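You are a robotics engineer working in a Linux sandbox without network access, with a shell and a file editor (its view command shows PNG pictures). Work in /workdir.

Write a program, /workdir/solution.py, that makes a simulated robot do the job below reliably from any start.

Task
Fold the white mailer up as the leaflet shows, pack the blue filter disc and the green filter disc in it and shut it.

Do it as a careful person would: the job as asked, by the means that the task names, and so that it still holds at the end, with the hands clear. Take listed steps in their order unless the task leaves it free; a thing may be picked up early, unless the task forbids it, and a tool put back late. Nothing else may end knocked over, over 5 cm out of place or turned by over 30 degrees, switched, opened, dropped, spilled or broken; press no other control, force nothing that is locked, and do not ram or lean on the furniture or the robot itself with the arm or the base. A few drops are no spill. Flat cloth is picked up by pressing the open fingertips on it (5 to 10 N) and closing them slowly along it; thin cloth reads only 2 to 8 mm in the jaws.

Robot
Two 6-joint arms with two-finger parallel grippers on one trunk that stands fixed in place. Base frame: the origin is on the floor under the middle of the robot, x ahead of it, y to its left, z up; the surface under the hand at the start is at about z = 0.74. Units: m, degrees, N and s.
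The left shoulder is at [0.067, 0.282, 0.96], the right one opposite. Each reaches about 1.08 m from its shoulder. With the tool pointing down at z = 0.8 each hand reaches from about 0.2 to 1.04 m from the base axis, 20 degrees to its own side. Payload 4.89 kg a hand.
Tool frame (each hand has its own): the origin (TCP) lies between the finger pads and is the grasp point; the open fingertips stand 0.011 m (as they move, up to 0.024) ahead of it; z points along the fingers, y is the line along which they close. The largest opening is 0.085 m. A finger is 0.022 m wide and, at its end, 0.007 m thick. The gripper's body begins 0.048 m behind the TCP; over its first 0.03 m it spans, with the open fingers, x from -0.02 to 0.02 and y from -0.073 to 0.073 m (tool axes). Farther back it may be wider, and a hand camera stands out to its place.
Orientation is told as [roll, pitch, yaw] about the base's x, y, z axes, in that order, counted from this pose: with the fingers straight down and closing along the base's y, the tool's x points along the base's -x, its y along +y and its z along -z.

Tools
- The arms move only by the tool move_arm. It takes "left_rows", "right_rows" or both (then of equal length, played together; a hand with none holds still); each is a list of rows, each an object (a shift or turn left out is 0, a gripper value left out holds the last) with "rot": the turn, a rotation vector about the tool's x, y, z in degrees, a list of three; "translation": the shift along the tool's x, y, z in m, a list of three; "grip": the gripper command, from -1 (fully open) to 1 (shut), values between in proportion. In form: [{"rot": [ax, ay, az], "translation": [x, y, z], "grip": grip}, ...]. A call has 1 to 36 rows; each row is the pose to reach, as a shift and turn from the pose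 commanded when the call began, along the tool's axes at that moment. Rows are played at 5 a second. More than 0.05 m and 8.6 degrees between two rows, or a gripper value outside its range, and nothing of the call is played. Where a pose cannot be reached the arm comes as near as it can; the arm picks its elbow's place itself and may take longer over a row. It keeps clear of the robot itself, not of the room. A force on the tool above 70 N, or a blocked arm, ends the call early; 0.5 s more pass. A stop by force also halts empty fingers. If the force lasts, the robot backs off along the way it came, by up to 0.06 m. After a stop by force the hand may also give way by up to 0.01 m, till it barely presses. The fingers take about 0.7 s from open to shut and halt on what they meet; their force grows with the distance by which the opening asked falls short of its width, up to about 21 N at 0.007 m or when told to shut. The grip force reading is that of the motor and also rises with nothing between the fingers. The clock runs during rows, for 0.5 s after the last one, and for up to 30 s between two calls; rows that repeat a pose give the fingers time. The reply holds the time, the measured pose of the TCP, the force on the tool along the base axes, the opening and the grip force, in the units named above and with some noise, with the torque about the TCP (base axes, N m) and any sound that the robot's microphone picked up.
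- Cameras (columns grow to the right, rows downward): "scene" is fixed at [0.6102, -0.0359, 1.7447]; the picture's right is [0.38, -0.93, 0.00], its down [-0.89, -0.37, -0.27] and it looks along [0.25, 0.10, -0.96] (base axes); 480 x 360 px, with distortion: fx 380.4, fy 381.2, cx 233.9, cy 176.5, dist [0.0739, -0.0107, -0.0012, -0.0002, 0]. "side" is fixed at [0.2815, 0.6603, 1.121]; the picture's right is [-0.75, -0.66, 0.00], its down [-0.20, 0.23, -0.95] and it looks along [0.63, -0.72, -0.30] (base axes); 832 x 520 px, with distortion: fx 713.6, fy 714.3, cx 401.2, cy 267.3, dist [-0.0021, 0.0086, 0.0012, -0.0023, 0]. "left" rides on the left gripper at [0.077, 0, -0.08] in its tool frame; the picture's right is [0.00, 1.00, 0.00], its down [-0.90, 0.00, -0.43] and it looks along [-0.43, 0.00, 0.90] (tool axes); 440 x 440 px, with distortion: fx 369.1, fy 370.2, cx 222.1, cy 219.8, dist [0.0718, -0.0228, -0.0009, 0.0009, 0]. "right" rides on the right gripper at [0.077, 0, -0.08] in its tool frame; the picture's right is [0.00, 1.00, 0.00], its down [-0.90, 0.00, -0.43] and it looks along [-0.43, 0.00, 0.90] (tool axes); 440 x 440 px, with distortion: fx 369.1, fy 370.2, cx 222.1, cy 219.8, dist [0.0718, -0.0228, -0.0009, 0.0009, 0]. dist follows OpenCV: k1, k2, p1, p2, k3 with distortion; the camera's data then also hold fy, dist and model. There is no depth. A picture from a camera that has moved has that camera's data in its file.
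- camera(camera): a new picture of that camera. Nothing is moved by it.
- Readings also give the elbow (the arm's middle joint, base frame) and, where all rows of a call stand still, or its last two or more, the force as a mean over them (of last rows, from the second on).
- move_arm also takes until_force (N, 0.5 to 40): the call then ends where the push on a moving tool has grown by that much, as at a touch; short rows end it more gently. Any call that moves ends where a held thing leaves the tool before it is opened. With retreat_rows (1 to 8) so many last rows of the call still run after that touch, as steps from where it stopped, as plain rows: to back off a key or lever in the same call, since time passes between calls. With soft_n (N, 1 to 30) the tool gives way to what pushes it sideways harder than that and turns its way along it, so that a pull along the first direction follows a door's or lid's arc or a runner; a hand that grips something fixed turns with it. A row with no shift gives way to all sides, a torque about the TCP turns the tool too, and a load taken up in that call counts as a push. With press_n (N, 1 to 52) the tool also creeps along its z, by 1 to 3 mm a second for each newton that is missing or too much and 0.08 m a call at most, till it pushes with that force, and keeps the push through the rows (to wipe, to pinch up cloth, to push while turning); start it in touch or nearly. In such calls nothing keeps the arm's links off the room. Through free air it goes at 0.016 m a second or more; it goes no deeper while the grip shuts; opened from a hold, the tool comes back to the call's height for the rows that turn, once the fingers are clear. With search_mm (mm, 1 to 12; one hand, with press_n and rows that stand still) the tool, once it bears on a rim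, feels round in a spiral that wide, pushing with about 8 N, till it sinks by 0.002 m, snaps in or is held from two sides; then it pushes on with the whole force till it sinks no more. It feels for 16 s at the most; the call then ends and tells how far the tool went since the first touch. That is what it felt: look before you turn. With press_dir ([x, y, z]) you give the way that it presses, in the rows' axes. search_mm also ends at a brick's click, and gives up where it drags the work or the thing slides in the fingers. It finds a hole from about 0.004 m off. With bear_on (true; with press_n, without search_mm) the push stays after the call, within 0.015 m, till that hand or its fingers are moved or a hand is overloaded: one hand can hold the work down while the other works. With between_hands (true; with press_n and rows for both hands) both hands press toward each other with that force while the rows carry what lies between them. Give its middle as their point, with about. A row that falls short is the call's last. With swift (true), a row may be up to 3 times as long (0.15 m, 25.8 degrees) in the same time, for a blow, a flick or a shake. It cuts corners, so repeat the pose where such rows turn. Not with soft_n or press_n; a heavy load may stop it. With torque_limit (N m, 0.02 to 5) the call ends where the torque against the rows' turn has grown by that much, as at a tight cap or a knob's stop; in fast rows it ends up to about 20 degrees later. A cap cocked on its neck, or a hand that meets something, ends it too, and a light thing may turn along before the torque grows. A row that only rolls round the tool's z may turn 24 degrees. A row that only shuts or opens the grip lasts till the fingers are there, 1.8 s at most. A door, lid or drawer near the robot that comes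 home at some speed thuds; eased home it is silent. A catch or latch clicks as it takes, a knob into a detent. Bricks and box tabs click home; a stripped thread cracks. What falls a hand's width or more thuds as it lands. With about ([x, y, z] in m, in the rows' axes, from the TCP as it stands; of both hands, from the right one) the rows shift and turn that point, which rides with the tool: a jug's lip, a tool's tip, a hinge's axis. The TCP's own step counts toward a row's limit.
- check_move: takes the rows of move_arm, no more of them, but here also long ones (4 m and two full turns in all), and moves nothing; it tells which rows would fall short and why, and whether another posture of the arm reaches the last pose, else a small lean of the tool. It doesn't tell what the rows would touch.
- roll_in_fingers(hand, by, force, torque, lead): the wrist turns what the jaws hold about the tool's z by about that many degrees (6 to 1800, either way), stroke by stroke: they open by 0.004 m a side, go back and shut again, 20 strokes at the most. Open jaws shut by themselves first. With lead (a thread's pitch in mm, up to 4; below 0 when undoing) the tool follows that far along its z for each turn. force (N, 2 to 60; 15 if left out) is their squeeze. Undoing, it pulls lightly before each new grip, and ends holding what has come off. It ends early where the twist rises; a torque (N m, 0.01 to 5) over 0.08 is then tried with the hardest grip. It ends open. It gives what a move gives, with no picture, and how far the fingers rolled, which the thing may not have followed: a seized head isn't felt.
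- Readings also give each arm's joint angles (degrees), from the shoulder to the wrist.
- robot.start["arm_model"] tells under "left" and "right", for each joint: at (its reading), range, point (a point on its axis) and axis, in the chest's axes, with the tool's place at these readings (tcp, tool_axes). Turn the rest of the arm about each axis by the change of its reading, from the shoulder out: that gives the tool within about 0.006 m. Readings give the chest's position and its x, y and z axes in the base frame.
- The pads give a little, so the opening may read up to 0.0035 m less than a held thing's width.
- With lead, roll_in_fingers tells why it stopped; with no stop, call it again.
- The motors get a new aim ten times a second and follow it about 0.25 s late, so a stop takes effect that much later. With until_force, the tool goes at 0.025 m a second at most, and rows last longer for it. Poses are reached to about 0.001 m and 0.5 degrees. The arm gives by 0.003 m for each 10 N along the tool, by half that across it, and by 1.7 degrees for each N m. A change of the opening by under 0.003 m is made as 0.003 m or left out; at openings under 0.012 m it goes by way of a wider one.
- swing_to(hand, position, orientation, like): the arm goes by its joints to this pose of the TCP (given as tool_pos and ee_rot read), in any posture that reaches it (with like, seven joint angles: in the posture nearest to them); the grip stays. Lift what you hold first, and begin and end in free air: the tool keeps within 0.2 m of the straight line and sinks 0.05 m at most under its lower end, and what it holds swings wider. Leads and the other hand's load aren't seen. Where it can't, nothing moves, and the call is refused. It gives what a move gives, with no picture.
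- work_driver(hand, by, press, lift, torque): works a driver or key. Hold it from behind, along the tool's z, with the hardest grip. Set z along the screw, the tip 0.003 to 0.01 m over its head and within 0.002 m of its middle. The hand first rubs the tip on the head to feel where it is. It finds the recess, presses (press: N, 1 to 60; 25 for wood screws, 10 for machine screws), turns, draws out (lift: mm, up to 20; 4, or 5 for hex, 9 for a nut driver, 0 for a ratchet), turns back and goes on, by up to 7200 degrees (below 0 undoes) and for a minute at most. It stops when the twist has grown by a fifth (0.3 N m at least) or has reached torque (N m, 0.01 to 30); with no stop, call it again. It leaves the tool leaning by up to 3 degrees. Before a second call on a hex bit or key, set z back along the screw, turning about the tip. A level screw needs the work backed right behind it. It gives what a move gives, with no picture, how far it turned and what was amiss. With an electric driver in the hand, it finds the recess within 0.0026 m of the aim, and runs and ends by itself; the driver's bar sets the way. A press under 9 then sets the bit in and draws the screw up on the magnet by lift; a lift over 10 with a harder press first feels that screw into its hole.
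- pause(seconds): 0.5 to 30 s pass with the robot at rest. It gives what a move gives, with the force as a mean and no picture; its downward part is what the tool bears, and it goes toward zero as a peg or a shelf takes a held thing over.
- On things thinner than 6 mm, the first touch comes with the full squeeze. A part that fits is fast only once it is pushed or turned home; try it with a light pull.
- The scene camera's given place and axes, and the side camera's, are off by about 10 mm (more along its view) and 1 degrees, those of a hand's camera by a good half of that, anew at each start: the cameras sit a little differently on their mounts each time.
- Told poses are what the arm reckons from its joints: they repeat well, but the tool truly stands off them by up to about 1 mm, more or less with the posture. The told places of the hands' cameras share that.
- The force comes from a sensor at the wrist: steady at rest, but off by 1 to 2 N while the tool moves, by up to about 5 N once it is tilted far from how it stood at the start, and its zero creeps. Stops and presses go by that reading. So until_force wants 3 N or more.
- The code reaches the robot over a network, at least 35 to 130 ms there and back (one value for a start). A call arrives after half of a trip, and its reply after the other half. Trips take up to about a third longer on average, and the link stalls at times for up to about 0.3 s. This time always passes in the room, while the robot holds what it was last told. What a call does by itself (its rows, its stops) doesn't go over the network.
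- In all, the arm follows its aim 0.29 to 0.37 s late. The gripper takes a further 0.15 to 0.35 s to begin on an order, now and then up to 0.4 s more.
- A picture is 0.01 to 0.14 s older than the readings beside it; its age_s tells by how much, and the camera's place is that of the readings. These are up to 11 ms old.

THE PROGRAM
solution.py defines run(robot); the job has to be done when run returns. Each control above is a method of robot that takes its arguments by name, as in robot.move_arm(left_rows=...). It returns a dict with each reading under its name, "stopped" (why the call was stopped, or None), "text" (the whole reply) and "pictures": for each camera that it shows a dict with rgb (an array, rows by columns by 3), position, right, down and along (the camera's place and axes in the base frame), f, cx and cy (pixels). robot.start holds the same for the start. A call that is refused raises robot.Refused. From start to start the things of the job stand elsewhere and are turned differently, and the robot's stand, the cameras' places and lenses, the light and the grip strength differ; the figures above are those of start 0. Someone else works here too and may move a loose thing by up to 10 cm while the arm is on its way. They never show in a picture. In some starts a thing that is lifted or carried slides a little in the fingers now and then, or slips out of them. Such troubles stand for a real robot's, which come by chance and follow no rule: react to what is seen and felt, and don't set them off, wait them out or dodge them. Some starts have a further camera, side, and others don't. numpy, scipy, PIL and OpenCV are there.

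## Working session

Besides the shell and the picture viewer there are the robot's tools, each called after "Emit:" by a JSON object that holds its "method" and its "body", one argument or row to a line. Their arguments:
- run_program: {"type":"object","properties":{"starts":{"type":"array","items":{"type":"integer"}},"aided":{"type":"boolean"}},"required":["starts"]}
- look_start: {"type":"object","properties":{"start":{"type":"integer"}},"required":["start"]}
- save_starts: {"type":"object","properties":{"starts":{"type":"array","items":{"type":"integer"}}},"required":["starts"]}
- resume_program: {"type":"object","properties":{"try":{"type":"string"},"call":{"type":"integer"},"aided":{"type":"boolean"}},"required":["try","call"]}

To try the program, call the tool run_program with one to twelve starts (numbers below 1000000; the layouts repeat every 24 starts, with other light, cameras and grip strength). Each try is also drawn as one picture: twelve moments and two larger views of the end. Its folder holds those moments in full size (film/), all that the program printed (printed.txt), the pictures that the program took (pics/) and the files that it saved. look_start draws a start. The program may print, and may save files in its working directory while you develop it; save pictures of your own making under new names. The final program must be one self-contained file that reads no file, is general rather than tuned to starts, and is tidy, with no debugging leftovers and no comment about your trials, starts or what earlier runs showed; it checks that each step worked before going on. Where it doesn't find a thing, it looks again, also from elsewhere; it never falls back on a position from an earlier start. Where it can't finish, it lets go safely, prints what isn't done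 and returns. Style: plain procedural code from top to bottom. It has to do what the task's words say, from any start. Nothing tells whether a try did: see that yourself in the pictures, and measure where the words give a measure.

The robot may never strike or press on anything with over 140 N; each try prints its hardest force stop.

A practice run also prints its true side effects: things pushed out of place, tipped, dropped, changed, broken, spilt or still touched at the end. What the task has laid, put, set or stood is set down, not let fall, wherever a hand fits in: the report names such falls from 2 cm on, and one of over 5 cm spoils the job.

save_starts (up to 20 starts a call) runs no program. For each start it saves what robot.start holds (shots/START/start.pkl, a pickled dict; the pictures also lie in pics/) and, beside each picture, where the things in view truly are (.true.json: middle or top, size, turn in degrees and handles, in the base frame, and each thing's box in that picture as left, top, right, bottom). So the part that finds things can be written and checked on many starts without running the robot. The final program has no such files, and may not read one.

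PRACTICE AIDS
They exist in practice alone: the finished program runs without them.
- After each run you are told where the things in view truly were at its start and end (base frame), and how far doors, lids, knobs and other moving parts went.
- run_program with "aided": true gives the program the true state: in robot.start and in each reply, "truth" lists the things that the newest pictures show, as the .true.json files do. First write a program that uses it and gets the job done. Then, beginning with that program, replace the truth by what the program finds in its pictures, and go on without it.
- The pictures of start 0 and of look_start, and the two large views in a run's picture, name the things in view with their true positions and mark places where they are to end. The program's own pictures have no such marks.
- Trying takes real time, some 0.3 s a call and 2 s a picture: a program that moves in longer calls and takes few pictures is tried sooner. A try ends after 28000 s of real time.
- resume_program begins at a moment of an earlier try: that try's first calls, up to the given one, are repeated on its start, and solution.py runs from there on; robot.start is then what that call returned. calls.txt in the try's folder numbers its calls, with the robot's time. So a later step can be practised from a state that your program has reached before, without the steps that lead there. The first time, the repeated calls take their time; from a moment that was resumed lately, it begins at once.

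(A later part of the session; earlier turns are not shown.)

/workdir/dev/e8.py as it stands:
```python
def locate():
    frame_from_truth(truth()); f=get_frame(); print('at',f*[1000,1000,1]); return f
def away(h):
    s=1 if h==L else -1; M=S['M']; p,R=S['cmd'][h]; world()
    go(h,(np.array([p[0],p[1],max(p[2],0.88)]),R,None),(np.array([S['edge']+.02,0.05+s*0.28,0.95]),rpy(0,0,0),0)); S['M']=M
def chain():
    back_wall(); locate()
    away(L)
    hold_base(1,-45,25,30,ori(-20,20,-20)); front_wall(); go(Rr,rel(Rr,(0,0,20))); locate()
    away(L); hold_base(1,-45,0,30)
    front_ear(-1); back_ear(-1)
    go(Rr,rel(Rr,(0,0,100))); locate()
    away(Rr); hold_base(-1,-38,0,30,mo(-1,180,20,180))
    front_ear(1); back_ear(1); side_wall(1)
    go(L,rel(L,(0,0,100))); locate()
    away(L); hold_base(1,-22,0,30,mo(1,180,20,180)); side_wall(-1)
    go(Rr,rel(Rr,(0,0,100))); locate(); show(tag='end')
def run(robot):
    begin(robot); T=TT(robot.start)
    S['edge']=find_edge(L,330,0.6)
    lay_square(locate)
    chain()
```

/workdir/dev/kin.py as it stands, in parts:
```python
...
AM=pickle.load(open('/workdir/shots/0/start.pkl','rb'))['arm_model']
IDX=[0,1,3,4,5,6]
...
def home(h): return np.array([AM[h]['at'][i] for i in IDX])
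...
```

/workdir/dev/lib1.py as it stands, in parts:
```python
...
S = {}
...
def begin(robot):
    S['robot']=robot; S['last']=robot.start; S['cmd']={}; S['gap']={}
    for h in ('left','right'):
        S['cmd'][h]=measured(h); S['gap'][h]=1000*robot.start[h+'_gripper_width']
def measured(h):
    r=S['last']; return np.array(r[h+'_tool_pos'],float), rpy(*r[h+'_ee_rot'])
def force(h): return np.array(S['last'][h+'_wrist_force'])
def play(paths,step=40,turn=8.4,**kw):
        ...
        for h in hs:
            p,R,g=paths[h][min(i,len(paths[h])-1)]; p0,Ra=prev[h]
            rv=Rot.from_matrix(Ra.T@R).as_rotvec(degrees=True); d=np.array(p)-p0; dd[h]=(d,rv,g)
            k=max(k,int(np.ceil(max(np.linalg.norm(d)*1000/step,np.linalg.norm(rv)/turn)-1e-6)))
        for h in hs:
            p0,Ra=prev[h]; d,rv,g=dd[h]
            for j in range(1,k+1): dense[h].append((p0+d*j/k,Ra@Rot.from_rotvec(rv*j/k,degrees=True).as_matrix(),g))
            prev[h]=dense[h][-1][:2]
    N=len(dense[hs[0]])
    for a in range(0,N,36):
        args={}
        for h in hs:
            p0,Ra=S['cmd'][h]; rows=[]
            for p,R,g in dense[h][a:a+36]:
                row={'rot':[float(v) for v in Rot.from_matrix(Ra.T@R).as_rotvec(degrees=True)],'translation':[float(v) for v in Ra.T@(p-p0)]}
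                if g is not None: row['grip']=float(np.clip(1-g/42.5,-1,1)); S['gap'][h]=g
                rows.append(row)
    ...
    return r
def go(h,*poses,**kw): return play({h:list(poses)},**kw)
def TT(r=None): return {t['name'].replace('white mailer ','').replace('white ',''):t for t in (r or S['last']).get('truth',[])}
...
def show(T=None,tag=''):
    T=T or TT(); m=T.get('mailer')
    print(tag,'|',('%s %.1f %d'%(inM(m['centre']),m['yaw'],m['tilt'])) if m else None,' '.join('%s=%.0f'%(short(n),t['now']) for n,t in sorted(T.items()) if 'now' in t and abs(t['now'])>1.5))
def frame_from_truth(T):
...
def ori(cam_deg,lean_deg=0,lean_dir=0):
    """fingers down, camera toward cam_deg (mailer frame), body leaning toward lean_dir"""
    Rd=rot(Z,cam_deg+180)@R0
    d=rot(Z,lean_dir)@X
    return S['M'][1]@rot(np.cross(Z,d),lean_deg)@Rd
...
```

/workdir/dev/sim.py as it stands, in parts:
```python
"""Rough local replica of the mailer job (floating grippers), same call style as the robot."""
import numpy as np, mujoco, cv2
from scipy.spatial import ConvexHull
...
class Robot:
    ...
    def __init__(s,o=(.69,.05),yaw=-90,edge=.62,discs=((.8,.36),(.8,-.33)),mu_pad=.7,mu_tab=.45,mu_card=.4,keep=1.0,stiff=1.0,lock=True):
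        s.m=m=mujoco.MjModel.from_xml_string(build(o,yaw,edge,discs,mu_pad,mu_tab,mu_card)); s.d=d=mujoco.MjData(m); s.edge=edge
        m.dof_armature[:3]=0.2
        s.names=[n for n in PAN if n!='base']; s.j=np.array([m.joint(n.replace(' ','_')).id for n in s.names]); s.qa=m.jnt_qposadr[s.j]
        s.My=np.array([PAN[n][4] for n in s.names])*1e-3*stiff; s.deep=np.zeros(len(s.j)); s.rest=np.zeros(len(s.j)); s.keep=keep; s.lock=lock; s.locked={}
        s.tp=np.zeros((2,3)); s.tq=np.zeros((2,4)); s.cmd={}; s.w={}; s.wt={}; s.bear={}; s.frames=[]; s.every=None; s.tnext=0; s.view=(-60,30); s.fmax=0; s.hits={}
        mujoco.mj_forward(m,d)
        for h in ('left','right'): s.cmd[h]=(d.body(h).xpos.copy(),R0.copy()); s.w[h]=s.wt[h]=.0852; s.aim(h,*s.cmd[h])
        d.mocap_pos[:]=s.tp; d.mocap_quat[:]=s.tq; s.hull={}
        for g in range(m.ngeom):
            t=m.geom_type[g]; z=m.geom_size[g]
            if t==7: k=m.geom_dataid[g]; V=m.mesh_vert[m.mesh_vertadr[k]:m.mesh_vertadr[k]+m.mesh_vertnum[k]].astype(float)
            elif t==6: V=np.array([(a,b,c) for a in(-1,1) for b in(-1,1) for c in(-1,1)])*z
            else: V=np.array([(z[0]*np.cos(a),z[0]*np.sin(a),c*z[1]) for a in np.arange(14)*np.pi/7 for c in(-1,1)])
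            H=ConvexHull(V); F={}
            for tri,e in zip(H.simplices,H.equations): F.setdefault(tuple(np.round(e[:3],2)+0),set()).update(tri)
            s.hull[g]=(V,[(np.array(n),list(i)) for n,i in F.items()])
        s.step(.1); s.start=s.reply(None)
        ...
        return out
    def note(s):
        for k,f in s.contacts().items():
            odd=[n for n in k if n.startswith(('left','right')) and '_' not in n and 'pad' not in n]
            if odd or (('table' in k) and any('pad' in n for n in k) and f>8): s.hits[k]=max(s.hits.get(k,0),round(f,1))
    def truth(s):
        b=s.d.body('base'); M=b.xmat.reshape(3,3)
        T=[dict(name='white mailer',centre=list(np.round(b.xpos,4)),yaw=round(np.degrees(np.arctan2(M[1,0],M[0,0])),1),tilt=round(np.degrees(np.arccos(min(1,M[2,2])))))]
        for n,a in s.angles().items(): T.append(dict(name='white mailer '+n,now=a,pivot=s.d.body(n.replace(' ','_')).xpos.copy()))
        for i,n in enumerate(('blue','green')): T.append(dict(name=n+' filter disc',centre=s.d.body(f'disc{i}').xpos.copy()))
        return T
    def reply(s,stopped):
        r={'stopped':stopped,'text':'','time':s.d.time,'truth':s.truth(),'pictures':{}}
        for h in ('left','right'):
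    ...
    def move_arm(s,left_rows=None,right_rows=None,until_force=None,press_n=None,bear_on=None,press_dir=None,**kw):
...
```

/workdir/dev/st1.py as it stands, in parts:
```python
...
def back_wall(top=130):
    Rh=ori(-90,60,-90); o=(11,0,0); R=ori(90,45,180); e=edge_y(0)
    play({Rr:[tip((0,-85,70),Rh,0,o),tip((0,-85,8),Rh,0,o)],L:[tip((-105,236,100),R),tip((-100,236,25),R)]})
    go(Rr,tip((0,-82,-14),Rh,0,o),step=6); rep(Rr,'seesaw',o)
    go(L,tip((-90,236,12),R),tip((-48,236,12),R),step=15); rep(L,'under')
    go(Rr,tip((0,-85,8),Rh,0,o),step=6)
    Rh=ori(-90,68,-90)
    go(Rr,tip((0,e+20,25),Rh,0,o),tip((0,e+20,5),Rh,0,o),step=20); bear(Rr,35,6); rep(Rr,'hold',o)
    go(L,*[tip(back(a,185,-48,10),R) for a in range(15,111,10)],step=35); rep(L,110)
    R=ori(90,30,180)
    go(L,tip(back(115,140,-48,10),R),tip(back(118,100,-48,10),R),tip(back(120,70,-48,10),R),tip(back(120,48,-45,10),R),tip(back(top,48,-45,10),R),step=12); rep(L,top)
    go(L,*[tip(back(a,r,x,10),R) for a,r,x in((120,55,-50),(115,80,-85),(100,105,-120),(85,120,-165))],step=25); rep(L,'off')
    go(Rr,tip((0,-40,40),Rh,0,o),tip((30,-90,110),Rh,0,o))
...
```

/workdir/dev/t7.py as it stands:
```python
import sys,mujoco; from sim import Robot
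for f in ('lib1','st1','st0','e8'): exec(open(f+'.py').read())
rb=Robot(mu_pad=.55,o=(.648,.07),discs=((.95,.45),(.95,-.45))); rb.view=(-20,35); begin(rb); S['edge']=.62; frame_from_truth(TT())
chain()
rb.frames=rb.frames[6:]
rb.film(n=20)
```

Emit:
{"method": "run_program", "body": {
  "starts": [4,22],
  "aided": true
}}

```text
start 4: the program ran to its end; ended at 196 s after 93 calls; force stops 0; side effects: return box left inner is still touched; picture: runs/017_start4/film.png
truly, at the start (base frame, m): white mailer middle [0.731, 0.006, 0.741], turned -87.0 degrees; blue filter disc middle [0.762, 0.321, 0.749], turned 98.0 degrees; white mailer inside top [0.735, 0.006, 0.743], turned -87.0 degrees; green filter disc middle [0.957, -0.314, 0.749], turned -62.0 degrees; white mailer left inner wall middle [0.722, 0.19, 0.741], turned to -0.0 degrees (shut 90.0, open 0.0); white mailer left wall top middle [0.724, 0.156, 0.741], turned to -0.0 degrees (shut 90.0, open 0.0); white mailer left front ear middle [0.645, 0.105, 0.741], turned to -0.0 degrees (shut 90.0, open 0.0); white mailer left outer wall middle [0.726, 0.121, 0.741], turned to -0.0 degrees (shut 90.0, open 0.0); white mailer left back ear middle [0.808, 0.113, 0.741], turned to 0.0 degrees (shut 90.0, open 0.0); white mailer right inner wall middle [0.74, -0.177, 0.741], turned to -0.0 degrees (shut 90.0, open 0.0); white mailer right wall top middle [0.739, -0.143, 0.741], turned to -0.0 degrees (shut 90.0, open 0.0); white mailer front wall middle [0.649, 0.002, 0.741], turned to 0.0 degrees (shut 90.0, open 0.0); white mailer right front ear middle [0.655, -0.1, 0.741], turned to -0.0 degrees (shut 90.0, open 0.0); white mailer right outer wall middle [0.737, -0.109,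 0.741], turned to -0.0 degrees (shut 90.0, open 0.0); white mailer left lid wing middle [0.891, 0.109, 0.741], turned to 0.0 degrees (shut 90.0, open 0.0); white mailer back wall middle [0.814, 0.01, 0.741], turned to -0.0 degrees (shut 90.0, open 0.0)
truly, at the end (base frame, m): white mailer middle [0.647, 0.073, 0.741], turned -91.0 degrees; blue filter disc middle [0.762, 0.321, 0.749], turned 98.0 degrees; white mailer inside top [0.651, 0.073, 0.743], turned -91.0 degrees; green filter disc middle [0.957, -0.314, 0.749], turned -62.0 degrees; white mailer left inner wall middle [0.649, 0.142, 0.816], turned to 13.9 degrees (shut 90.0, open 0.0); white mailer left wall top middle [0.65, 0.174, 0.803], turned to 73.4 degrees (shut 90.0, open 0.0); white mailer right inner wall middle [0.645, -0.031, 0.824], turned to 1.1 degrees (shut 90.0, open 0.0); white mailer left front ear middle [0.594, 0.157, 0.779], turned to 82.8 degrees (shut 90.0, open 0.0); white mailer left outer wall middle [0.65, 0.167, 0.772], turned to 71.6 degrees (shut 90.0, open 0.0); white mailer right front ear middle [0.59, -0.004, 0.779], turned to 92.3 degrees (shut 90.0, open 0.0); white mailer right wall top middle [0.645, -0.047, 0.794], turned to 64.4 degrees (shut 90.0, open 0.0); white mailer right outer wall middle [0.645, -0.029, 0.766], turned to 52.0 degrees (shut 90.0, open 0.0); white mailer front wall middle [0.575, 0.075, 0.764], turned to 47.4 degrees (shut 90.0, open 0.0); white mailer back wall middle [0.731, 0.071, 0.742], turned to 0.0 degrees (shut 90.0, open 0.0); white mailer left back ear middle [0.731, 0.174, 0.742], turned to 0.3 degrees (shut 90.0, open 0.0); white mailer right back ear middle [0.727, -0.031, 0.742], turned to 0.1 degrees (shut 90.0, open 0.0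)
truly, parts that move: white mailer left inner wall turns from 90 (shut) to 0 (open) degrees: -0 at the start, -0.1 to 32.1 on the way, 13.9 at the end; white mailer left wall top turns from 90 (shut) to 0 (open) degrees: -0 at the start, -0 to 123.4 on the way, 73.4 at the end; white mailer left front ear turns from 90 (shut) to 0 (open) degrees: -0 at the start, -0 to 168.8 on the way, 82.8 at the end; white mailer left outer wall turns from 90 (shut) to 0 (open) degrees: -0 at the start, -0 to 122.5 on the way, 71.6 at the end; white mailer left back ear turns from 90 (shut) to 0 (open) degrees: 0 at the start, 0 to 0.4 on the way, 0.3 at the end; white mailer right inner wall turns from 90 (shut) to 0 (open) degrees: -0 at the start, -0 to 9.1 on the way, 1.1 at the end; white mailer right wall top turns from 90 (shut) to 0 (open) degrees: -0 at the start, -0 to 115.4 on the way, 64.4 at the end; white mailer front wall turns from 90 (shut) to 0 (open) degrees: 0 at the start, -1.5 to 123.9 on the way, 47.4 at the end
50 [193.2 -26.2   8.9] [ 0.1 -1.5 -2.2] | [-0.8  1.4  1. ] -90.0 0 FW=56 LFE=91 RFE=92 RIW=5 ROW=14 RWT=6
90 t=152 [ 92.1 -26.2  95.8] [ 0.2 -0.3 -1.1] | [-0.8  1.4  1. ] -90.0 0 FW=56 LFE=91 RFE=92 RIW=4 ROW=90 RWT=4
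45 t=154 [ 55.2 -13.   89.5] [ 1.1 -0.   0.8] | [-0.8  1.4  1. ] -90.0 0 FW=54 LFE=91 RFE=133 RIW=7 ROW=109 RWT=9
90 t=156 [59.5 -1.  59.9] [-1.2 -3.2  3.3] | [-0.8  1.4  1. ] -90.0 0 FW=49 LFE=91 RFE=147 RIW=9 ROW=117 RWT=67
120 t=157 [69.5 -0.9 43.4] [-1.2 -0.8  3.9] | [-0.8  2.4  1. ] -90.0 0 FW=46 LFE=91 RFE=150 RIW=7 ROW=120 RWT=101
140 t=159 [71.4  0.2 13.1] [-2.1  2.2  4.9] | [1.2 1.4 1. ] -90.0 0 FW=30 LFE=91 RFE=102 RIW=9 ROW=84 RWT=115
   NOTE ['stopped in row 5 (right hand): the held thing left the tool; the commanded pose is now the measured one']
hem t=162 [77.7 -0.4 10. ] [-0.6 -0.3  2.8] | [1.2 1.4 1. ] -90.0 0 FW=30 LFE=91 RFE=96 RIW=9 ROW=80 RWT=115
   NOTE ['stopped in row 6 (right hand): the held thing left the tool; the commanded pose is now the measured one']
off t=164 [80.6 -4.8 59.7] [-0.4  0.5  3.5] | [1.2 1.4 1. ] -90.0 0 FW=45 LFE=91 RFE=101 RIW=2 ROW=90 RWT=81
at [646.6  67.  -89.8]
hold t=175 [22.   1.2  6.2] [ 1.6 -6.2 29.3] | [-6.   0.4  1. ] -91.0 0 FW=47 LFE=91 RFE=92 ROW=52 RWT=64
under t=178 [-194.6  -36.4  -35.6] [-2.2  2.8 -0.4] | [-6.   0.4  1. ] -91.0 0 FW=47 LFE=91 RFE=92 ROW=52 RWT=64
up t=180 [-192.1  -26.2   10.3] [-2.9  1.5 -1.1] | [-6.   0.4  1. ] -91.0 0 FW=47 LFE=91 LIW=4 LOW=16 LWT=6 RFE=92 ROW=52 RWT=64
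90 t=183 [-92.9 -25.2  97.6] [-2.7  3.   0.3] | [-6.   0.4  1. ] -91.0 0 FW=48 LFE=96 LIW=4 LOW=94 LWT=4 RFE=92 ROW=52 RWT=64
45 t=185 [-55.7 -12.1  92.1] [-2.5  2.5  0.1] | [-6.   0.4  1. ] -91.0 0 FW=48 LFE=131 LIW=7 LOW=112 LWT=8 RFE=92 ROW=52 RWT=64
90 t=187 [-59.9  -0.5  61.1] [ 1.9 -0.9  4.4] | [-6.   0.4  1. ] -91.0 0 FW=44 LFE=151 LIW=11 LOW=121 LWT=49 RFE=92 ROW=52 RWT=64
120 t=188 [-70.2  -0.5  44. ] [ 1.  -0.1  3.5] | [-6.   0.4  1. ] -91.0 0 FW=42 LFE=150 LIW=9 LOW=122 LWT=87 RFE=92 ROW=52 RWT=64
140 t=190 [-64.7   2.3  24.7] [17.6  6.8 19.4] | [-6.   0.4  1. ] -91.0 0 FW=37 LFE=127 LIW=20 LOW=110 LWT=106 RFE=92 ROW=52 RWT=64
hem t=192 [-77.7  -0.8  18.1] [ 1.9 -9.6 30.1] | [-6.   0.4  1. ] -91.0 0 FW=38 LFE=88 LIW=32 LOW=88 LWT=123 RFE=92 ROW=52 RWT=64
off t=194 [-80.3  -9.8  88.1] [0.  0.4 0.2] | [-6.   1.4  1. ] -91.0 0 FW=47 LFE=83 LIW=14 LOW=72 LWT=72 RFE=92 ROW=52 RWT=64
at [647.2  73.4 -91.5]
end | [ 0.4 -0.2  1. ] -91.0 0 FW=47 LFE=83 LIW=14 LOW=72 LWT=73 RFE=92 ROW=52 RWT=64

start 22: the program ran to its end; ended at 242 s after 107 calls; force stops 1, the hardest at 116 N; side effects: none; picture: runs/017_start22/film.png
truly, at the start (base frame, m): white mailer middle [0.713, -0.091, 0.741], turned -78.0 degrees; blue filter disc middle [0.957, 0.142, 0.749], turned 9.0 degrees; white mailer inside top [0.717, -0.091, 0.743], turned -78.0 degrees; green filter disc middle [0.881, -0.267, 0.749], turned 177.0 degrees; white mailer right inner wall middle [0.75, -0.271, 0.741], turned to -0.0 degrees (shut 90.0, open 0.0); white mailer right front ear middle [0.654, -0.208, 0.741], turned to -0.0 degrees (shut 90.0, open 0.0); white mailer right wall top middle [0.743, -0.238, 0.741], turned to -0.0 degrees (shut 90.0, open 0.0);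 white mailer right outer wall middle [0.736, -0.204, 0.741], turned to -0.0 degrees (shut 90.0, open 0.0); white mailer right back ear middle [0.814, -0.175, 0.741], turned to 0.0 degrees (shut 90.0, open 0.0); white mailer front wall middle [0.632, -0.108, 0.741], turned to 0.0 degrees (shut 90.0, open 0.0); white mailer left inner wall middle [0.675, 0.088, 0.741], turned to -0.0 degrees (shut 90.0, open 0.0); white mailer back wall middle [0.794, -0.074, 0.741], turned to -0.0 degrees (shut 90.0, open 0.0); white mailer right lid wing middle [0.893, -0.151, 0.741], turned to 0.0 degrees (shut 90.0, open 0.0); white mailer left wall top middle [0.682, 0.055, 0.741], turned to -0.0 degrees (shut 90.0, open 0.0); white mailer left outer wall middle [0.689, 0.021, 0.741], turned to -0.0 degrees (shut 90.0, open 0.0); white mailer left front ear middle [0.612, -0.008, 0.741], turned to -0.0 degrees (shut 90.0, open 0.0)
truly, at the end (base frame, m): white mailer middle [0.671, 0.036, 0.741], turned -110.0 degrees; blue filter disc middle [0.957, 0.142, 0.749], turned 9.0 degrees; white mailer inside top [0.675, 0.034, 0.743], turned -110.0 degrees; green filter disc middle [0.881, -0.267, 0.749], turned 177.0 degrees; white mailer right inner wall middle [0.64, -0.053, 0.823], turned to 1.1 degrees (shut 90.0, open 0.0); white mailer left front ear middle [0.644, 0.128, 0.779], turned to 94.6 degrees (shut 90.0, open 0.0); white mailer right wall top middle [0.632, -0.073, 0.797], turned to 71.9 degrees (shut 90.0, open 0.0); white mailer left outer wall middle [0.71, 0.144, 0.742], turned to 0.0 degrees (shut 90.0, open 0.0); white mailer right front ear middle [0.591, -0.021, 0.779], turned to 90.2 degrees (shut 90.0, open 0.0); white mailer right outer wall middle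 [0.637, -0.059, 0.768], turned to 56.7 degrees (shut 90.0, open 0.0); white mailer front wall middle [0.602, 0.06, 0.764], turned to 45.7 degrees (shut 90.0, open 0.0); white mailer left wall top middle [0.721, 0.177, 0.742], turned to -0.1 degrees (shut 90.0, open 0.0); white mailer left back ear middle [0.782, 0.105, 0.742], turned to 0.1 degrees (shut 90.0, open 0.0); white mailer left inner wall middle [0.733, 0.209, 0.742], turned to 0.1 degrees (shut 90.0, open 0.0); white mailer back wall middle [0.75, 0.008, 0.742], turned to 0.0 degrees (shut 90.0, open 0.0); white mailer right back ear middle [0.714, -0.088, 0.742], turned to 0.1 degrees (shut 90.0, open 0.0)
truly, parts that move: white mailer right inner wall turns from 90 (shut) to 0 (open) degrees: -0 at the start, -0 to 13.5 on the way, 1.1 at the end; white mailer right front ear turns from 90 (shut) to 0 (open) degrees: -0 at the start, -1.9 to 166.9 on the way, 90.2 at the end; white mailer right wall top turns from 90 (shut) to 0 (open) degrees: -0 at the start, -0 to 122.6 on the way, 71.9 at the end; white mailer right outer wall turns from 90 (shut) to 0 (open) degrees: -0 at the start, -0.1 to 119.5 on the way, 56.7 at the end; white mailer right back ear turns from 90 (shut) to 0 (open) degrees: 0 at the start, 0 to 0.6 on the way, 0.1 at the end; white mailer front wall turns from 90 (shut) to 0 (open) degrees: 0 at the start, -1.2 to 120.6 on the way, 45.7 at the end; white mailer left inner wall turns from 90 (shut) to 0 (open) degrees: -0 at the start, -0 to 0.5 on the way, 0.1 at the end; white mailer back wall turns from 90 (shut) to 0 (open) degrees: -0 at the start, -0.2 to 0.1 on the way, 0 at the end

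120 t=195 [70.  -1.3 44.1] [-1.2 -2.   3.7] | [-0.9  1.4  1. ] -110.0 0 FW=46 LFE=95 RFE=149 RIW=8 ROW=120 RWT=99
140 t=197 [60.4  1.4 28.2] [-24.1   3.9  25.8] | [-0.9  1.4  1. ] -110.0 0 FW=40 LFE=95 RFE=134 RIW=14 ROW=112 RWT=108
hem t=204 [80.7  1.1 12.6] [ 3.6  3.1 15.8] | [-0.9  1.4  1. ] -110.0 0 FW=29 LFE=95 RFE=86 RIW=8 ROW=77 RWT=123
   NOTE ['stopped in row 7 (right hand): the held thing left the tool; the commanded pose is now the measured one']
off t=206 [80.1 -8.2 58.9] [ 1.  -1.2  2. ] | [-0.9  1.4  1. ] -110.0 0 FW=44 LFE=95 RFE=92 RIW=2 ROW=87 RWT=83
at [ 673.4   44.8 -110. ]
hold t=218 [21.3  1.2  5. ] [ 4.  -3.4 30.2] | [ 9.4 -0.2  1. ] -110.0 0 FW=40 LFE=95 RFE=109 RIW=7 ROW=55 RWT=114
   NOTE ['stops so far: 1, the hardest at 116 N', 'stopped in row 12 (left hand): the force on the tool passed its limit at 116 N (the readings are from after the stop); the commanded pose is now the measured one']
under t=221 [-195.1  -96.5    9.4] [ 1.8 -3.5  9.1] | [9.1 0.8 1. ] -110.0 0 FW=40 LFE=95 RFE=109 RIW=6 ROW=55 RWT=114
   NOTE ['stops so far: 1, the hardest at 116 N']
up t=227 [-192.3  -21.4   18. ] [-0.4  0.5 -0.4] | [9.1 0.8 1. ] -110.0 0 FW=40 LFE=95 RFE=109 RIW=6 ROW=56 RWT=114
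   NOTE ['stops so far: 1, the hardest at 116 N']
90 t=229 [-93.1 -19.6 105.3] [-0.4  0.8  0.1] | [9.1 0.8 1. ] -110.0 0 FW=40 LFE=95 RFE=109 RIW=6 ROW=56 RWT=114
   NOTE ['stops so far: 1, the hardest at 116 N']
45 t=231 [-55.5  -6.4 100. ] [-0.7  0.8 -0.4] | [9.1 0.8 1. ] -110.0 0 FW=40 LFE=95 RFE=109 RIW=6 ROW=56 RWT=114
   NOTE ['stops so far: 1, the hardest at 116 N']
90 t=233 [-61.    4.4  67.3] [0.2 0.4 0.4] | [9.1 0.8 1. ] -110.0 0 FW=40 LFE=95 RFE=109 RIW=6 ROW=56 RWT=114
   NOTE ['stops so far: 1, the hardest at 116 N']
120 t=234 [-71.3   4.5  50.9] [ 0.1 -0.1  0.2] | [9.1 0.8 1. ] -110.0 0 FW=40 LFE=95 RFE=109 RIW=6 ROW=56 RWT=114
   NOTE ['stops so far: 1, the hardest at 116 N']
140 t=236 [-71.3   3.5  20.7] [-0.1 -0.3  0.6] | [9.1 0.8 1. ] -110.0 0 FW=40 LFE=95 RFE=109 RIW=6 ROW=56 RWT=114
   NOTE ['stops so far: 1, the hardest at 116 N']
hem t=238 [-80.5   3.1  14. ] [ 0.4 -0.2  0. ] | [9.1 0.8 1. ] -110.0 0 FW=40 LFE=95 RFE=109 RIW=6 ROW=56 RWT=114
   NOTE ['stops so far: 1, the hardest at 116 N']
off t=241 [-81.   -4.5  95.7] [ 0.   0.5 -0.4] | [9.1 0.8 1. ] -110.0 0 FW=40 LFE=95 RFE=109 RIW=6 ROW=56 RWT=114
   NOTE ['stops so far: 1, the hardest at 116 N']
at [ 671.2   35.6 -109.7]
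end | [-0.3 -0.3  1. ] -110.0 0 FW=46 LFE=95 RFE=90 ROW=57 RWT=72
```

```bash
cd /workdir/runs; head -50 017_start4/printed.txt | cut -c1-260; echo; head -32 017_start22/printed.txt | cut -c1-300
```

```text
edge left [620.6 330.  -12.2] [-0.5  0.6 -0.4] 5.6
  push 620.6 [-10.3   0.5   1.6]
at [731.3   6.1 -87.2]
stroke [(-1, 'back'), (1, 'front')] [731.3   6.1 -87.2] [648.6  70.  -90. ] 0.042
caged t=16 [-104.4   30.7    6.9] [1.1 1.9 4.5] | [ 5.  19.4  2. ] -91.0 0 RFE=-2
    [1.1 1.9 4.5] [ 0.2 -0.5  0.1]
at [668.1  65.  -91.5]
stroke [(-1, 'back'), (1, 'front')] [668.1  65.  -91.5] [648.6  70.  -90. ] 0.042
caged t=23 [-104.4   31.4    7.2] [0.9 2.2 4.5] | [2.  8.4 2. ] -89.0 0 RFE=-3
    [0.9 2.2 4.5] [0.2 0.5 0. ]
at [657.1  68.3 -89.3]
stroke [(-1, 'back'), (1, 'front')] [657.1  68.3 -89.3] [648.6  70.  -90. ] 0.042
caged t=31 [-104.1   30.5    6.3] [-0.2  0.4  0. ] | [2.  3.4 2. ] -89.0 0 RFE=-3
    [-0.2  0.4  0. ] [ 0.1 -0.2  1.6]
at [651.4  68.  -88.7]
   NOTE ['left hand out of reach, approached as far as the arm can: row 17 (row 17: joint 6 at its end (1 is at the shoulder); short by 0.011 m and 8.0 degrees)']
   SHORT right 0.0625 0.3
   SHORT left 0.0766 8.0
seesaw t=41 [ -0.2 -81.7 -14.2] [0.3 0.5 0.1] | [-0.1 -3.4 11. ] -89.0 18 
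   NOTE ['left hand out of reach, approached as far as the arm can: row 2 (row 2: joint 6 at its end (1 is at the shoulder); short by 0.007 m and 2.0 degrees)']
   SHORT left 0.0868 7.4
under t=42 [-99.3 228.8  81.4] [0.3 2.5 0.7] | [-0.1 -3.4 11. ] -89.0 18 
hold t=47 [ -0.5 -10.4   2.6] [ 3.  -1.  33.6] | [-0.1 -2.4  1. ] -89.0 0 
   NOTE ['left hand out of reach, approached as far as the arm can: row 1 (row 1: joint 6 at its end (1 is at the shoulder); short by 0.01 m and 2.0 degrees)']
   SHORT left 0.2463 6.2
110 t=49 [-80.2 230.4  68.1] [0.2 2.9 0.2] | [-0.1 -2.4  1. ] -89.0 0 
130 t=56 [-45.9  28.5  44.1] [0.  1.9 0. ] | [-0.1 -2.4  1. ] -89.0 0 
   NOTE ['left hand out of reach, approached as far as the arm can: row 2 (row 2: joint 6 at its end (1 is at the shoulder); short by 0.012 m and 1.0 degrees)']
   SHORT left 0.1296 0.4
off t=57 [-58.1  31.3  59.2] [ 0.4  1.9 -0.4] | [-0.1 -2.4  1. ] -89.0 0 
at [642.2  68.  -88.8]
hold t=70 [43.7 26.1  5.9] [ 1.2 -4.2 30.6] | [-0.   0.8  1. ] -89.0 0 
under t=74 [ -44.9 -108.4  -29. ] [-1.4  2.1  0.1] | [-0.   0.8  1. ] -89.0 0 
90 t=76 [-44.9 -65.5  48.8] [-1.8 -0.5 -0.2] | [-1.   2.8  1. ] -90.0 0 FW=81
130 t=79 [-44.4 -25.8  40.7] [-2.4 -2.7  4.5] | [-1.   2.8  1. ] -90.0 0 FW=124
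off t=82 [ -59.1 -119.4   91.4] [-1.5  2.7 -0.5] | [-1.   2.8  1. ] -90.0 0 FW=62
at [644.2  68.4 -89.8]
hold t=90 [44.8 -0.3  4.5] [ 1.1 -4.8 28.5] | [-0.6  0.8  1. ] -90.0 0 FW=62
behind t=93 [-119.4 -134.6   21.7] [0.2 0.7 0.1] | [-0.6  0.8  1. ] -90.0 0 FW=62
60 t=96 [-97.7 -62.2  13.2] [-1.2 -0.4  0.7] | [-0.6  0.8  1. ] -90.0 0 FW=78 LFE=78
130 t=97 [-65.6 -60.1  13.9] [-0.9  0.8  0. ] | [-0.6  0.8  1. ] -90.0 0 FW=64 LFE=137
hem t=99 [-61.1 -53.   15.8] [-0.3  0.7 -0.9] | [-0.6  0.8  1. ] -90.0 0 FW=81 LFE=169
off t=102 [-69.2 -59.4  96. ] [ 0.2  0.6 -0.1] | [-0.6  0.8  1. ] -90.0 0 FW=58 LFE=91
behind t=105 [-112.4   95.2   22.4] [-0.1  2.7  0.2] | [-0.6  0.8  1. ] -90.0 0 FW=58
50 t=108 [-108.    30.5   15.9] [-0.1  3.  -0.1] | [-0.6  0.8  1. ] -90.0 0 FW=58 LFE=91
110 t=110 [-61.6  17.7  11.7] [-0.5  1.1 -0.1] | [-0.6  0.8  1. ] -90.0 0 FW=58 LFE=91
150 t=111 [-51.9  32.9   9.7] [-0.3  0.4  0.1] | [-0.6  0.8  1. ] -90.0 0 FW=58 LFE=91
off t=114 [-58.9   5.7 100. ] [-0.6  1.3 -0.3] | [-0.6  0.8  1. ] -90.0 0 FW=58 LFE=91
at [644.6  68.2 -89.8]
hold t=123 [-37.7  -0.    6.2] [-0.2 -6.9 30.8] | [0.2 0.4 1. ] -90.0 0 FW=58 LFE=91

edge left [570.3 329.8 -12.9] [-1.   0.1  0.2] 4.2
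  push 570.4 [-11.4   2.1   0.2]
at [712.8 -91.4 -78.2]
stroke [(-1, 'back'), (1, 'front')] [712.8 -91.4 -78.2] [598.4  70.  -90. ] 0.042
caged t=19 [-104.7   30.9    7.4] [-0.2  0.5  0. ] | [103.   85.6   2. ] -96.0 0 
    [-0.2  0.5  0. ] [ 0.3  0.3 -0.3]
at [684.4 -33.  -95.9]
stroke [(-1, 'back'), (1, 'front')] [684.4 -33.  -95.9] [598.4  70.  -90. ] 0.042
caged t=30 [-104.4   31.3    7.6] [0.3 0.3 0.5] | [68.  64.6  2. ] -106.0 0 
    [0.3 0.3 0.5] [-0.7 -0.4  2. ]
at [ 662.2    2.  -105.5]
stroke [(-1, 'back'), (1, 'front')] [ 662.2    2.  -105.5] [598.4  70.  -90. ] 0.042
caged t=39 [-104.5   31.4    7.3] [ 0.6 -0.1  0.4] | [43.  59.6  2. ] -111.0 0 RFE=-2
    [ 0.6 -0.1  0.4] [ 0.4  0.4 -0.1]
at [ 657.9   26.4 -110.8]
stroke [(-1, 'back'), (1, 'front')] [ 657.9   26.4 -110.8] [598.4  70.  -90. ] 0.042
caged t=48 [-104.2   31.     7.8] [ 0.3  0.6 -0.3] | [27.  72.6  2. ] -107.0 0 
    [ 0.3  0.6 -0.3] [ 0.2 -0.2  0.8]
at [ 671.    43.  -107.5]
stroke [(-1, 'back'), (1, 'front')] [ 671.    43.  -107.5] [598.4  70.  -90. ] 0.042
caged t=57 [-104.6   31.3    7.8] [ 0.3  0.5 -0.1] | [27.  72.6  2. ] -107.0 0 
    [ 0.3  0.5 -0.1] [ 0.5 -0.3  0.1]
at [ 671.4   43.1 -107.2]
stroke [(-1, 'back'), (1, 'front')] [ 671.4   43.1 -107.2] [598.4  70.  -90. ] 0.042
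caged t=67 [-103.9   31.2    7.8] [ 0.3 -0.2  0.2] | [26.  71.6  2. ] -107.0 0 
    [ 0.3 -0.2  0.2] [0.2 0.4 0.1]
   NOTE ['left hand out of reach, approached as far as the arm can: row 17 (row 17: joint 6 at its end (1 is at the shoulder); short by 0.012 m and 9.0 degrees)']
   SHORT right 0.063 0.1
   SHORT left 0.0782 9.3
seesaw t=76 [ -0.1 -82.  -14.4] [-0.8 -1.5  0.5] | [26.  71.6  2. ] -107.0 0 
   NOTE ['left hand out of reach, approached as far as the arm can: row 2 (row 2: joint 6 at its end (1 is at the shoulder); short by 0.013 m and 2.0 degrees)']
   SHORT left 0.0938 8.8
```

```bash
cd /workdir; cat dev/kin.py; python3 - <<'EOF'
import pickle,numpy as np
s=pickle.load(open('shots/4/start.pkl','rb'))
print(s.keys())
for h in ('left','right'):
    m=s['arm_model'][h]; print(m if not isinstance(m,dict) else {k:v for k,v in m.items()})
EOF
```

```text
import pickle,numpy as np
from scipy.spatial.transform import Rotation as Rot
from scipy.optimize import least_squares
AM=pickle.load(open('/workdir/shots/0/start.pkl','rb'))['arm_model']
IDX=[0,1,3,4,5,6]
def fk(h,q):
    m=AM[h]; R=np.eye(3); t=np.zeros(3); pts=[]
    for k,i in enumerate(IDX):
        a=np.array(m['axis'][i]); p=np.array(m['point'][i]); pts.append(R@p+t+[0,0,0.96])
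        Q=Rot.from_rotvec(a/np.linalg.norm(a)*(q[k]-m['at'][i]),degrees=True).as_matrix()
        t=t+R@(p-Q@p); R=R@Q
    return R@np.array(m['tcp'])+t+[0,0,0.96], R@np.array(m['tool_axes']).T, np.array(pts)
def home(h): return np.array([AM[h]['at'][i] for i in IDX])
def ik(h,p,R,q0=None):
    if q0 is None: q0=home(h)
    rg=np.array([AM[h]['range'][i] for i in IDX]); rg[5]=[-400,400]
    def f(q):
        a,B,_=fk(h,q); return np.concatenate([(a-p)*1000,Rot.from_matrix(B.T@R).as_rotvec()*300])
    r=least_squares(f,np.clip(q0,rg[:,0]+1e-3,rg[:,1]-1e-3),bounds=(rg[:,0],rg[:,1]))
    return r.x,np.linalg.norm(r.fun)
if __name__=='__main__':
    exec(open('lib0.py').read())
    for h in ('left','right'):
        print(h,AM[h]['point'])
    for cx in (0.66,0.755):
      S['M']=(np.array([cx,0.04,0.74]),rot(Z,-90)); print('cx',cx)
      for name,h,pose in [
        ('wing out','left',tip(-137,172,0,ori(180))),('wing top','left',tip(-88,213,0,ori(180))),('tuck','left',tip(-50,281,0,ori(180))),
        ('back push 30','left',tip(-50,63,55,ori(180,30,90))),('back push side','left',tip(-50,75,50,ori(-30,55,150))),('back push side2','left',tip(-50,75,50,ori(-90,55,150))),
        ('L side 60','left',tip(-110,70,30,ori(-90,60,180))),('R side 60','right',tip(110,70,30,ori(-90,60,0))),
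        ('R side 60 up','right',tip(110,70,30,ori(180,60,0))),('R side 80 wing','right',tip(110,60,120,ori(-90,80,0))),('R side 80 wing up','right',tip(110,60,120,ori(180,80,0))),
        ('R hold','right',tip(40,0,3,ori(-90,30,0))),('R inner','right',tip(222,0,3,ori(-90,0,0))),('R hold far left','right',tip(-40,0,3,ori(-90,0,0))),
        ]:
        q,e=ik(h,*pose[:2]); pts=fk(h,q)[2]
        print(f'  {name:18s} err {e:5.1f}',np.round(q),'w1',np.round(pts[3],2),'w2',np.round(pts[5],2))
dict_keys(['stopped', 'text', 'time', 'left_tool_pos', 'left_ee_rot', 'left_wrist_force', 'left_wrist_torque', 'left_gripper_width', 'left_grasp_force', 'left_joint angles', 'left_elbow', 'right_tool_pos', 'right_ee_rot', 'right_wrist_force', 'right_wrist_torque', 'right_gripper_width', 'right_grasp_force', 'right_joint angles', 'right_elbow', 'chest position', 'chest axes', 'pictures', 'arm_model'])
{'at': [0.33, 16.36, 0.0, 94.62, 111.03, 89.98, 0.34], 'range': [[-170.0, 170.0], [-95.0, 112.0], [0.0, 0.0], [2.0, 164.0], [-66.0, 273.0], [-170.0, 170.0], [-175.0, 175.0]], 'point': [[0.06, 0.42, 0.0], [0.0592, 0.282, 0.0], [0.0592, 0.282, 0.0], [0.1797, 0.4123, 0.4078], [0.5457, 0.4102, 0.2675], [0.5449, 0.2832, 0.2675], [0.645, 0.2826, 0.1676]], 'axis': [[0.0, 0.0, -1.0], [0.0058, 1.0, 0.0], [0.0, 0.0, 0.0], [0.0058, 1.0, 0.0], [-0.0058, -1.0, 0.0], [1.0, -0.0058, 0.0009], [-0.0009, 0.0004, 1.0]], 'slides': [False, False, False, False, False, False, False], 'tcp': [0.6452, 0.2825, 0.0255], 'tool_axes': [[-1.0, -0.0003, -0.0009], [-0.0003, 1.0, -0.0004], [0.0009, -0.0004, -1.0]]}
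{'at': [0.19, 15.91, 0.0, 81.84, 97.78, 90.0, 0.19], 'range': [[-170.0, 170.0], [-95.0, 112.0], [0.0, 0.0], [2.0, 164.0], [-66.0, 273.0], [-170.0, 170.0], [-175.0, 175.0]], 'point': [[0.06, -0.42, 0.0], [0.0595, -0.282, 0.0], [0.0595, -0.282, 0.0], [0.1765, -0.4126, 0.4087], [0.5649, -0.4113, 0.3559], [0.5645, -0.2843, 0.3559], [0.6645, -0.284, 0.256]], 'axis': [[0.0, 0.0, 1.0], [-0.0033, 1.0, 0.0], [0.0, 0.0, 0.0], [-0.0033, 1.0, 0.0], [0.0033, -1.0, 0.0], [-1.0, -0.0033, -0.0006], [0.0006, 0.0, -1.0]], 'slides': [False, False, False, False, False, False, False], 'tcp': [0.6646, -0.284, 0.1139], 'tool_axes': [[-1.0, 0.0001, -0.0006], [0.0001, 1.0, 0.0], [0.0006, 0.0, -1.0]]}
```

```bash
cd /workdir/dev; cat >> kin.py <<'EOF'
def _R(a,t):
    K=np.array([[0,-a[2],a[1]],[a[2],0,-a[0]],[-a[1],a[0],0]]); return np.eye(3)+np.sin(t)*K+(1-np.cos(t))*K@K
def fkj(h,q):
    m=AM[h]; R=np.eye(3); t=np.zeros(3); pts=[]; ax=[]
    for k,i in enumerate(IDX):
        a=np.array(m['axis'][i]); a=a/np.linalg.norm(a); p=np.array(m['point'][i]); pts.append(R@p+t+[0,0,0.96]); ax.append(R@a)
        Q=_R(a,np.radians(q[k]-m['at'][i])); t=t+R@(p-Q@p); R=R@Q
    P=R@np.array(m['tcp'])+t+[0,0,0.96]; pts=np.array(pts); ax=np.array(ax)
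    return P,R@np.array(m['tool_axes']).T,pts,np.vstack([np.cross(ax,P-pts).T,ax.T*0.3])
def track(h,q,p,R):
    for _ in range(12):
        P,B,pts,J=fkj(h,q); e=np.concatenate([p-P,Rot.from_matrix(R@B.T).as_rotvec()*0.3])
        if np.linalg.norm(e)<2e-4: break
        q=q+np.degrees(np.clip(np.linalg.solve(J.T@J+1e-5*np.eye(6),J.T@e),-.3,.3))
    return q,np.linalg.norm(e),pts,P,B
def spheres(pts,P,B):
    out=[]
    for a,b,r in ((pts[2],pts[3],.045),(pts[3],pts[4],.05),(pts[4],pts[4]*0+P-B[:,2]*.242,.05),(P-B[:,2]*.27,P-B[:,2]*.13,.045)):
        out+=[(*(a+(b-a)*u),r) for u in np.linspace(0,1,7)]
    return np.array(out)
EOF
python3 - <<'EOF'
s=open('sim.py').read()
s=s.replace("import numpy as np, mujoco, cv2","import numpy as np, mujoco, cv2, kin")
s=s.replace("s.fmax=0; s.hits={}","s.fmax=0; s.hits={}; s.q={h:kin.home(h) for h in ('left','right')}; s.sph={}")
s=s.replace("    def note(s):\n","""    def note(s):
        for h in ('left','right'):
            q,e,pts,P,B=kin.track(h,s.q[h],*s.cmd[h]); s.q[h]=q; s.sph[h]=kin.spheres(pts,P,B)
            if e>.002: s.hits[(h,'REACH')]=max(s.hits.get((h,'REACH'),0),round(e*1000))
            for k,(lo,hi) in enumerate([(-168,168),(-93,110),(12,160),(-62,268),(12,168),(-168,168)]):
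                if not lo<q[k]<hi: s.hits[(h,'JOINT%d'%(k+1))]=round(q[k])
            if h=='right' and pts[3][1]<-.44: s.hits[(h,'WALL')]=round(pts[3][1],2)
            low=[c[2]-c[3]-TZ for c in s.sph[h] if c[0]+c[3]>s.edge]
            if low and min(low)<.025: s.hits[(h,'LOW')]=round(min(low),3)
        A,B=s.sph['left'],s.sph['right']; dd=(np.linalg.norm(A[:,None,:3]-B[None,:,:3],axis=2)-A[:,None,3]-B[None,:,3]).min()
        if dd<.025: s.hits[('ARMS',)]=min(s.hits.get(('ARMS',),1),round(dd,3))
""")
open('sim.py','w').write(s)
s=open('lib1.py').read()
a=s.index("    N=len(dense[hs[0]])"); b=s.index("def go(h")
s=s[:a]+'''    N=len(dense[hs[0]]); a=0
    while a<N:
        args={}
        for h in hs:
            p0,Ra=S['cmd'][h]; rows=[]
            for p,R,g in dense[h][a:a+36]:
                row={'rot':[float(v) for v in Rot.from_matrix(Ra.T@R).as_rotvec(degrees=True)],'translation':[float(v) for v in Ra.T@(p-p0)]}
                if g is not None: row['grip']=float(np.clip(1-g/42.5,-1,1)); S['gap'][h]=g
                rows.append(row)
            args[h+'_rows']=rows
        r=S['robot'].move_arm(**args,**kw); S['last']=r
        extra=[l[:150] for l in r['text'].split('\\n') if l and not l.startswith(('time','left_','right_','chest','left joints','right joints','stops so'))]
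        if extra and not (r['stopped'] and 'until_force' in kw): log('   NOTE',extra)
        bad=False
        for h in hs:
            want=dense[h][a:a+36][-1][:2]; got=measured(h)
            e=(got[0]-want[0])*1000; ea=np.degrees(Rot.from_matrix(want[1].T@got[1]).magnitude())
            if S.get('resid'): log('      resid',h,e,round(ea,1),force(h))
            if not r['stopped'] and 'press_n' not in kw and (np.linalg.norm(e)>20 or ea>6): log('   SHORT',h,e,round(ea,1)); bad=True
            S['cmd'][h]=got
        if r['stopped'] and 'left the tool' in r['stopped']:
            k=a+int(r['stopped'].split('row ')[1].split()[0])
            return play({h:dense[h][max(a,k-2):] for h in hs},step=50,turn=8.5,**kw)
        if r['stopped'] or bad: return r
        if a+36<N: return play({h:dense[h][a+36:] for h in hs},step=49,turn=8.5,**kw)
        a+=36
    return r
def log(*a):
    if 'hull' in vars(S['robot']): print(*a)
    else: print(*a,file=open('log.txt','a'))
'''+s[b:]
s=s.replace("    print(tag,'|'","    log(tag,'|'")
open('lib1.py','w').write(s)
for f in ('st0.py','e8.py'):
    s=open(f).read().replace("print(","log("); open(f,'w').write(s)
s=open('st1.py').read()
s=s.replace("R=ori(90,45,180)","R=ori(120,45,180)").replace("R=ori(90,30,180)","R=ori(120,30,180)")
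open('st1.py','w').write(s)
EOF
python3 t7.py | grep -B1 -E "hits.*[A-Z]{3}"
```

```text
(no output)
```

```bash
cd /workdir/dev; python3 t7.py | cut -c1-170 | head -30; python3 - <<'EOF'
s=open('e8.py').read()
s=s.replace("begin(robot); T=","begin(robot); S['resid']=1; T=")
open('e8.py','w').write(s)
EOF
cat lib1.py st1.py st0.py e8.py > ../solution.py
```

```text
seesaw t=6 [ -0.  -82.1 -13.8] [-0.  -0.   0.6] | [ 0.  -1.6  9.3] -90.0 16 BW=-2 FW=-2
under t=7 [-48. 236.  12.] [-0.  0. -0.] | [ 0.2 -1.6  9.4] -90.1 16 FW=-2
hold t=11 [-0.  -7.7  2.9] [-0.   6.1 35. ] | [ 0.2 -0.5  1.5] -90.1 0 BW=13 L=11 TF=3
      hits {'tuck_flap/leftfola': 0.9}
110 t=14 [-48.1  13.4 183. ] [0.  0.7 0.7] | [ 0.2 -0.7  1.5] -90.1 0 BW=98 L=11 TF=2
      hits {'tuck_flap/leftfola': 1.0, 'tuck_flap/leftinna': 2.0}
130 t=17 [-45.6  29.3  46.5] [-0.7  5.3  5.4] | [ 0.1 -1.2  1.5] -90.0 0 BW=128 LBE=-7 RBE=-7
off t=19 [-164.2   71.1  118.3] [-0.  0.  0.] | [ 0.1 -1.3  1.5] -90.0 0 BW=66
at [646.7  69.9 -90. ]
hold t=30 [45.4 24.9  6.7] [-5.9  2.2 29.8] | [ 0.2 -0.1  1.5] -90.0 0 BW=66
under t=33 [ -45. -108.  -30.] [-0.  0. -0.] | [ 0.5 -0.2  1.5] -90.0 0 BW=66
90 t=35 [-44.9 -65.5  48. ] [ 0.2 -3.   0.6] | [0.3 0.6 1.5] -90.5 0 BW=66 FW=84
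130 t=37 [-44.9 -24.3  39.9] [ 0.8 -4.1  6.4] | [0.1 1.2 1.5] -91.0 0 BW=66 FW=127 LFE=-6 RFE=-6
off t=39 [ -60.1 -118.    88. ] [-0. -0.  0.] | [0.1 1.3 1.6] -91.0 0 BW=66 FW=69
at [648.   69.9 -91. ]
hold t=46 [45.8 -0.1  5.5] [-4.4  1.  29.7] | [0.2 0.1 1.6] -91.1 0 BW=66 FW=69
behind t=49 [-120. -135.   20.] [ 0. -0. -0.] | [0.4 0.2 1.6] -91.3 0 BW=66 FW=69
60 t=51 [-98.4 -62.1  12.3] [-1.9 -0.7  0.6] | [0.6 0.4 1.6] -91.4 0 BW=66 FW=78 LFE=75
      hits {'left_front_ear/leftfola': 12.6}
130 t=52 [-65.8 -59.7  12.1] [-1.1  1.   0.8] | [0.6 0.3 1.6] -91.3 0 BW=66 FW=70 LFE=137
hem t=54 [-61.7 -52.7  14.7] [-0.   1.9  0.3] | [ 0.  -2.1  1.6] -89.7 0 BW=66 FW=85 LFE=160
      hits {'front_wall/leftinnb': 0.3}
off t=56 [-70.  -60.2  94.9] [-0. -0.  0.] | [ 0.  -2.   1.5] -89.7 0 BW=66 FW=69 LFE=90
behind t=58 [-113.   95.   22.] [ 0.  0. -0.] | [ 0.1 -1.8  1.6] -89.8 0 BW=66 FW=69 LFE=90
50 t=59 [-108.5   30.2   16.3] [-1.7  1.1  0.7] | [-0.1 -2.8  1.6] -89.1 0 BW=82 FW=69 LBE=53 LFE=90
110 t=61 [-61.7  17.4  12.2] [-0.8 -1.1  1.1] | [ 0.  -2.4  1.6] -89.4 0 BW=70 FW=69 LBE=139 LFE=90
150 t=62 [-52.5  32.1  11.7] [-2.9 -3.9  5.1] | [ 0.2 -1.9  1.6] -89.7 0 BW=61 FW=69 LBE=161 LFE=90
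off t=64 [-59.4   6.2  97.8] [-0. -0.  0.] | [ 0.2 -1.7  1.6] -89.8 0 BW=67 FW=69 LBE=90 LFE=90
at [646.3  69.8 -89.8]
hold t=72 [-38.5   0.    6.7] [ 6.1  0.2 30.2] | [-0.2  0.1  1.6] -89.7 0 BW=67 FW=69 LBE=90 LFE=90
```

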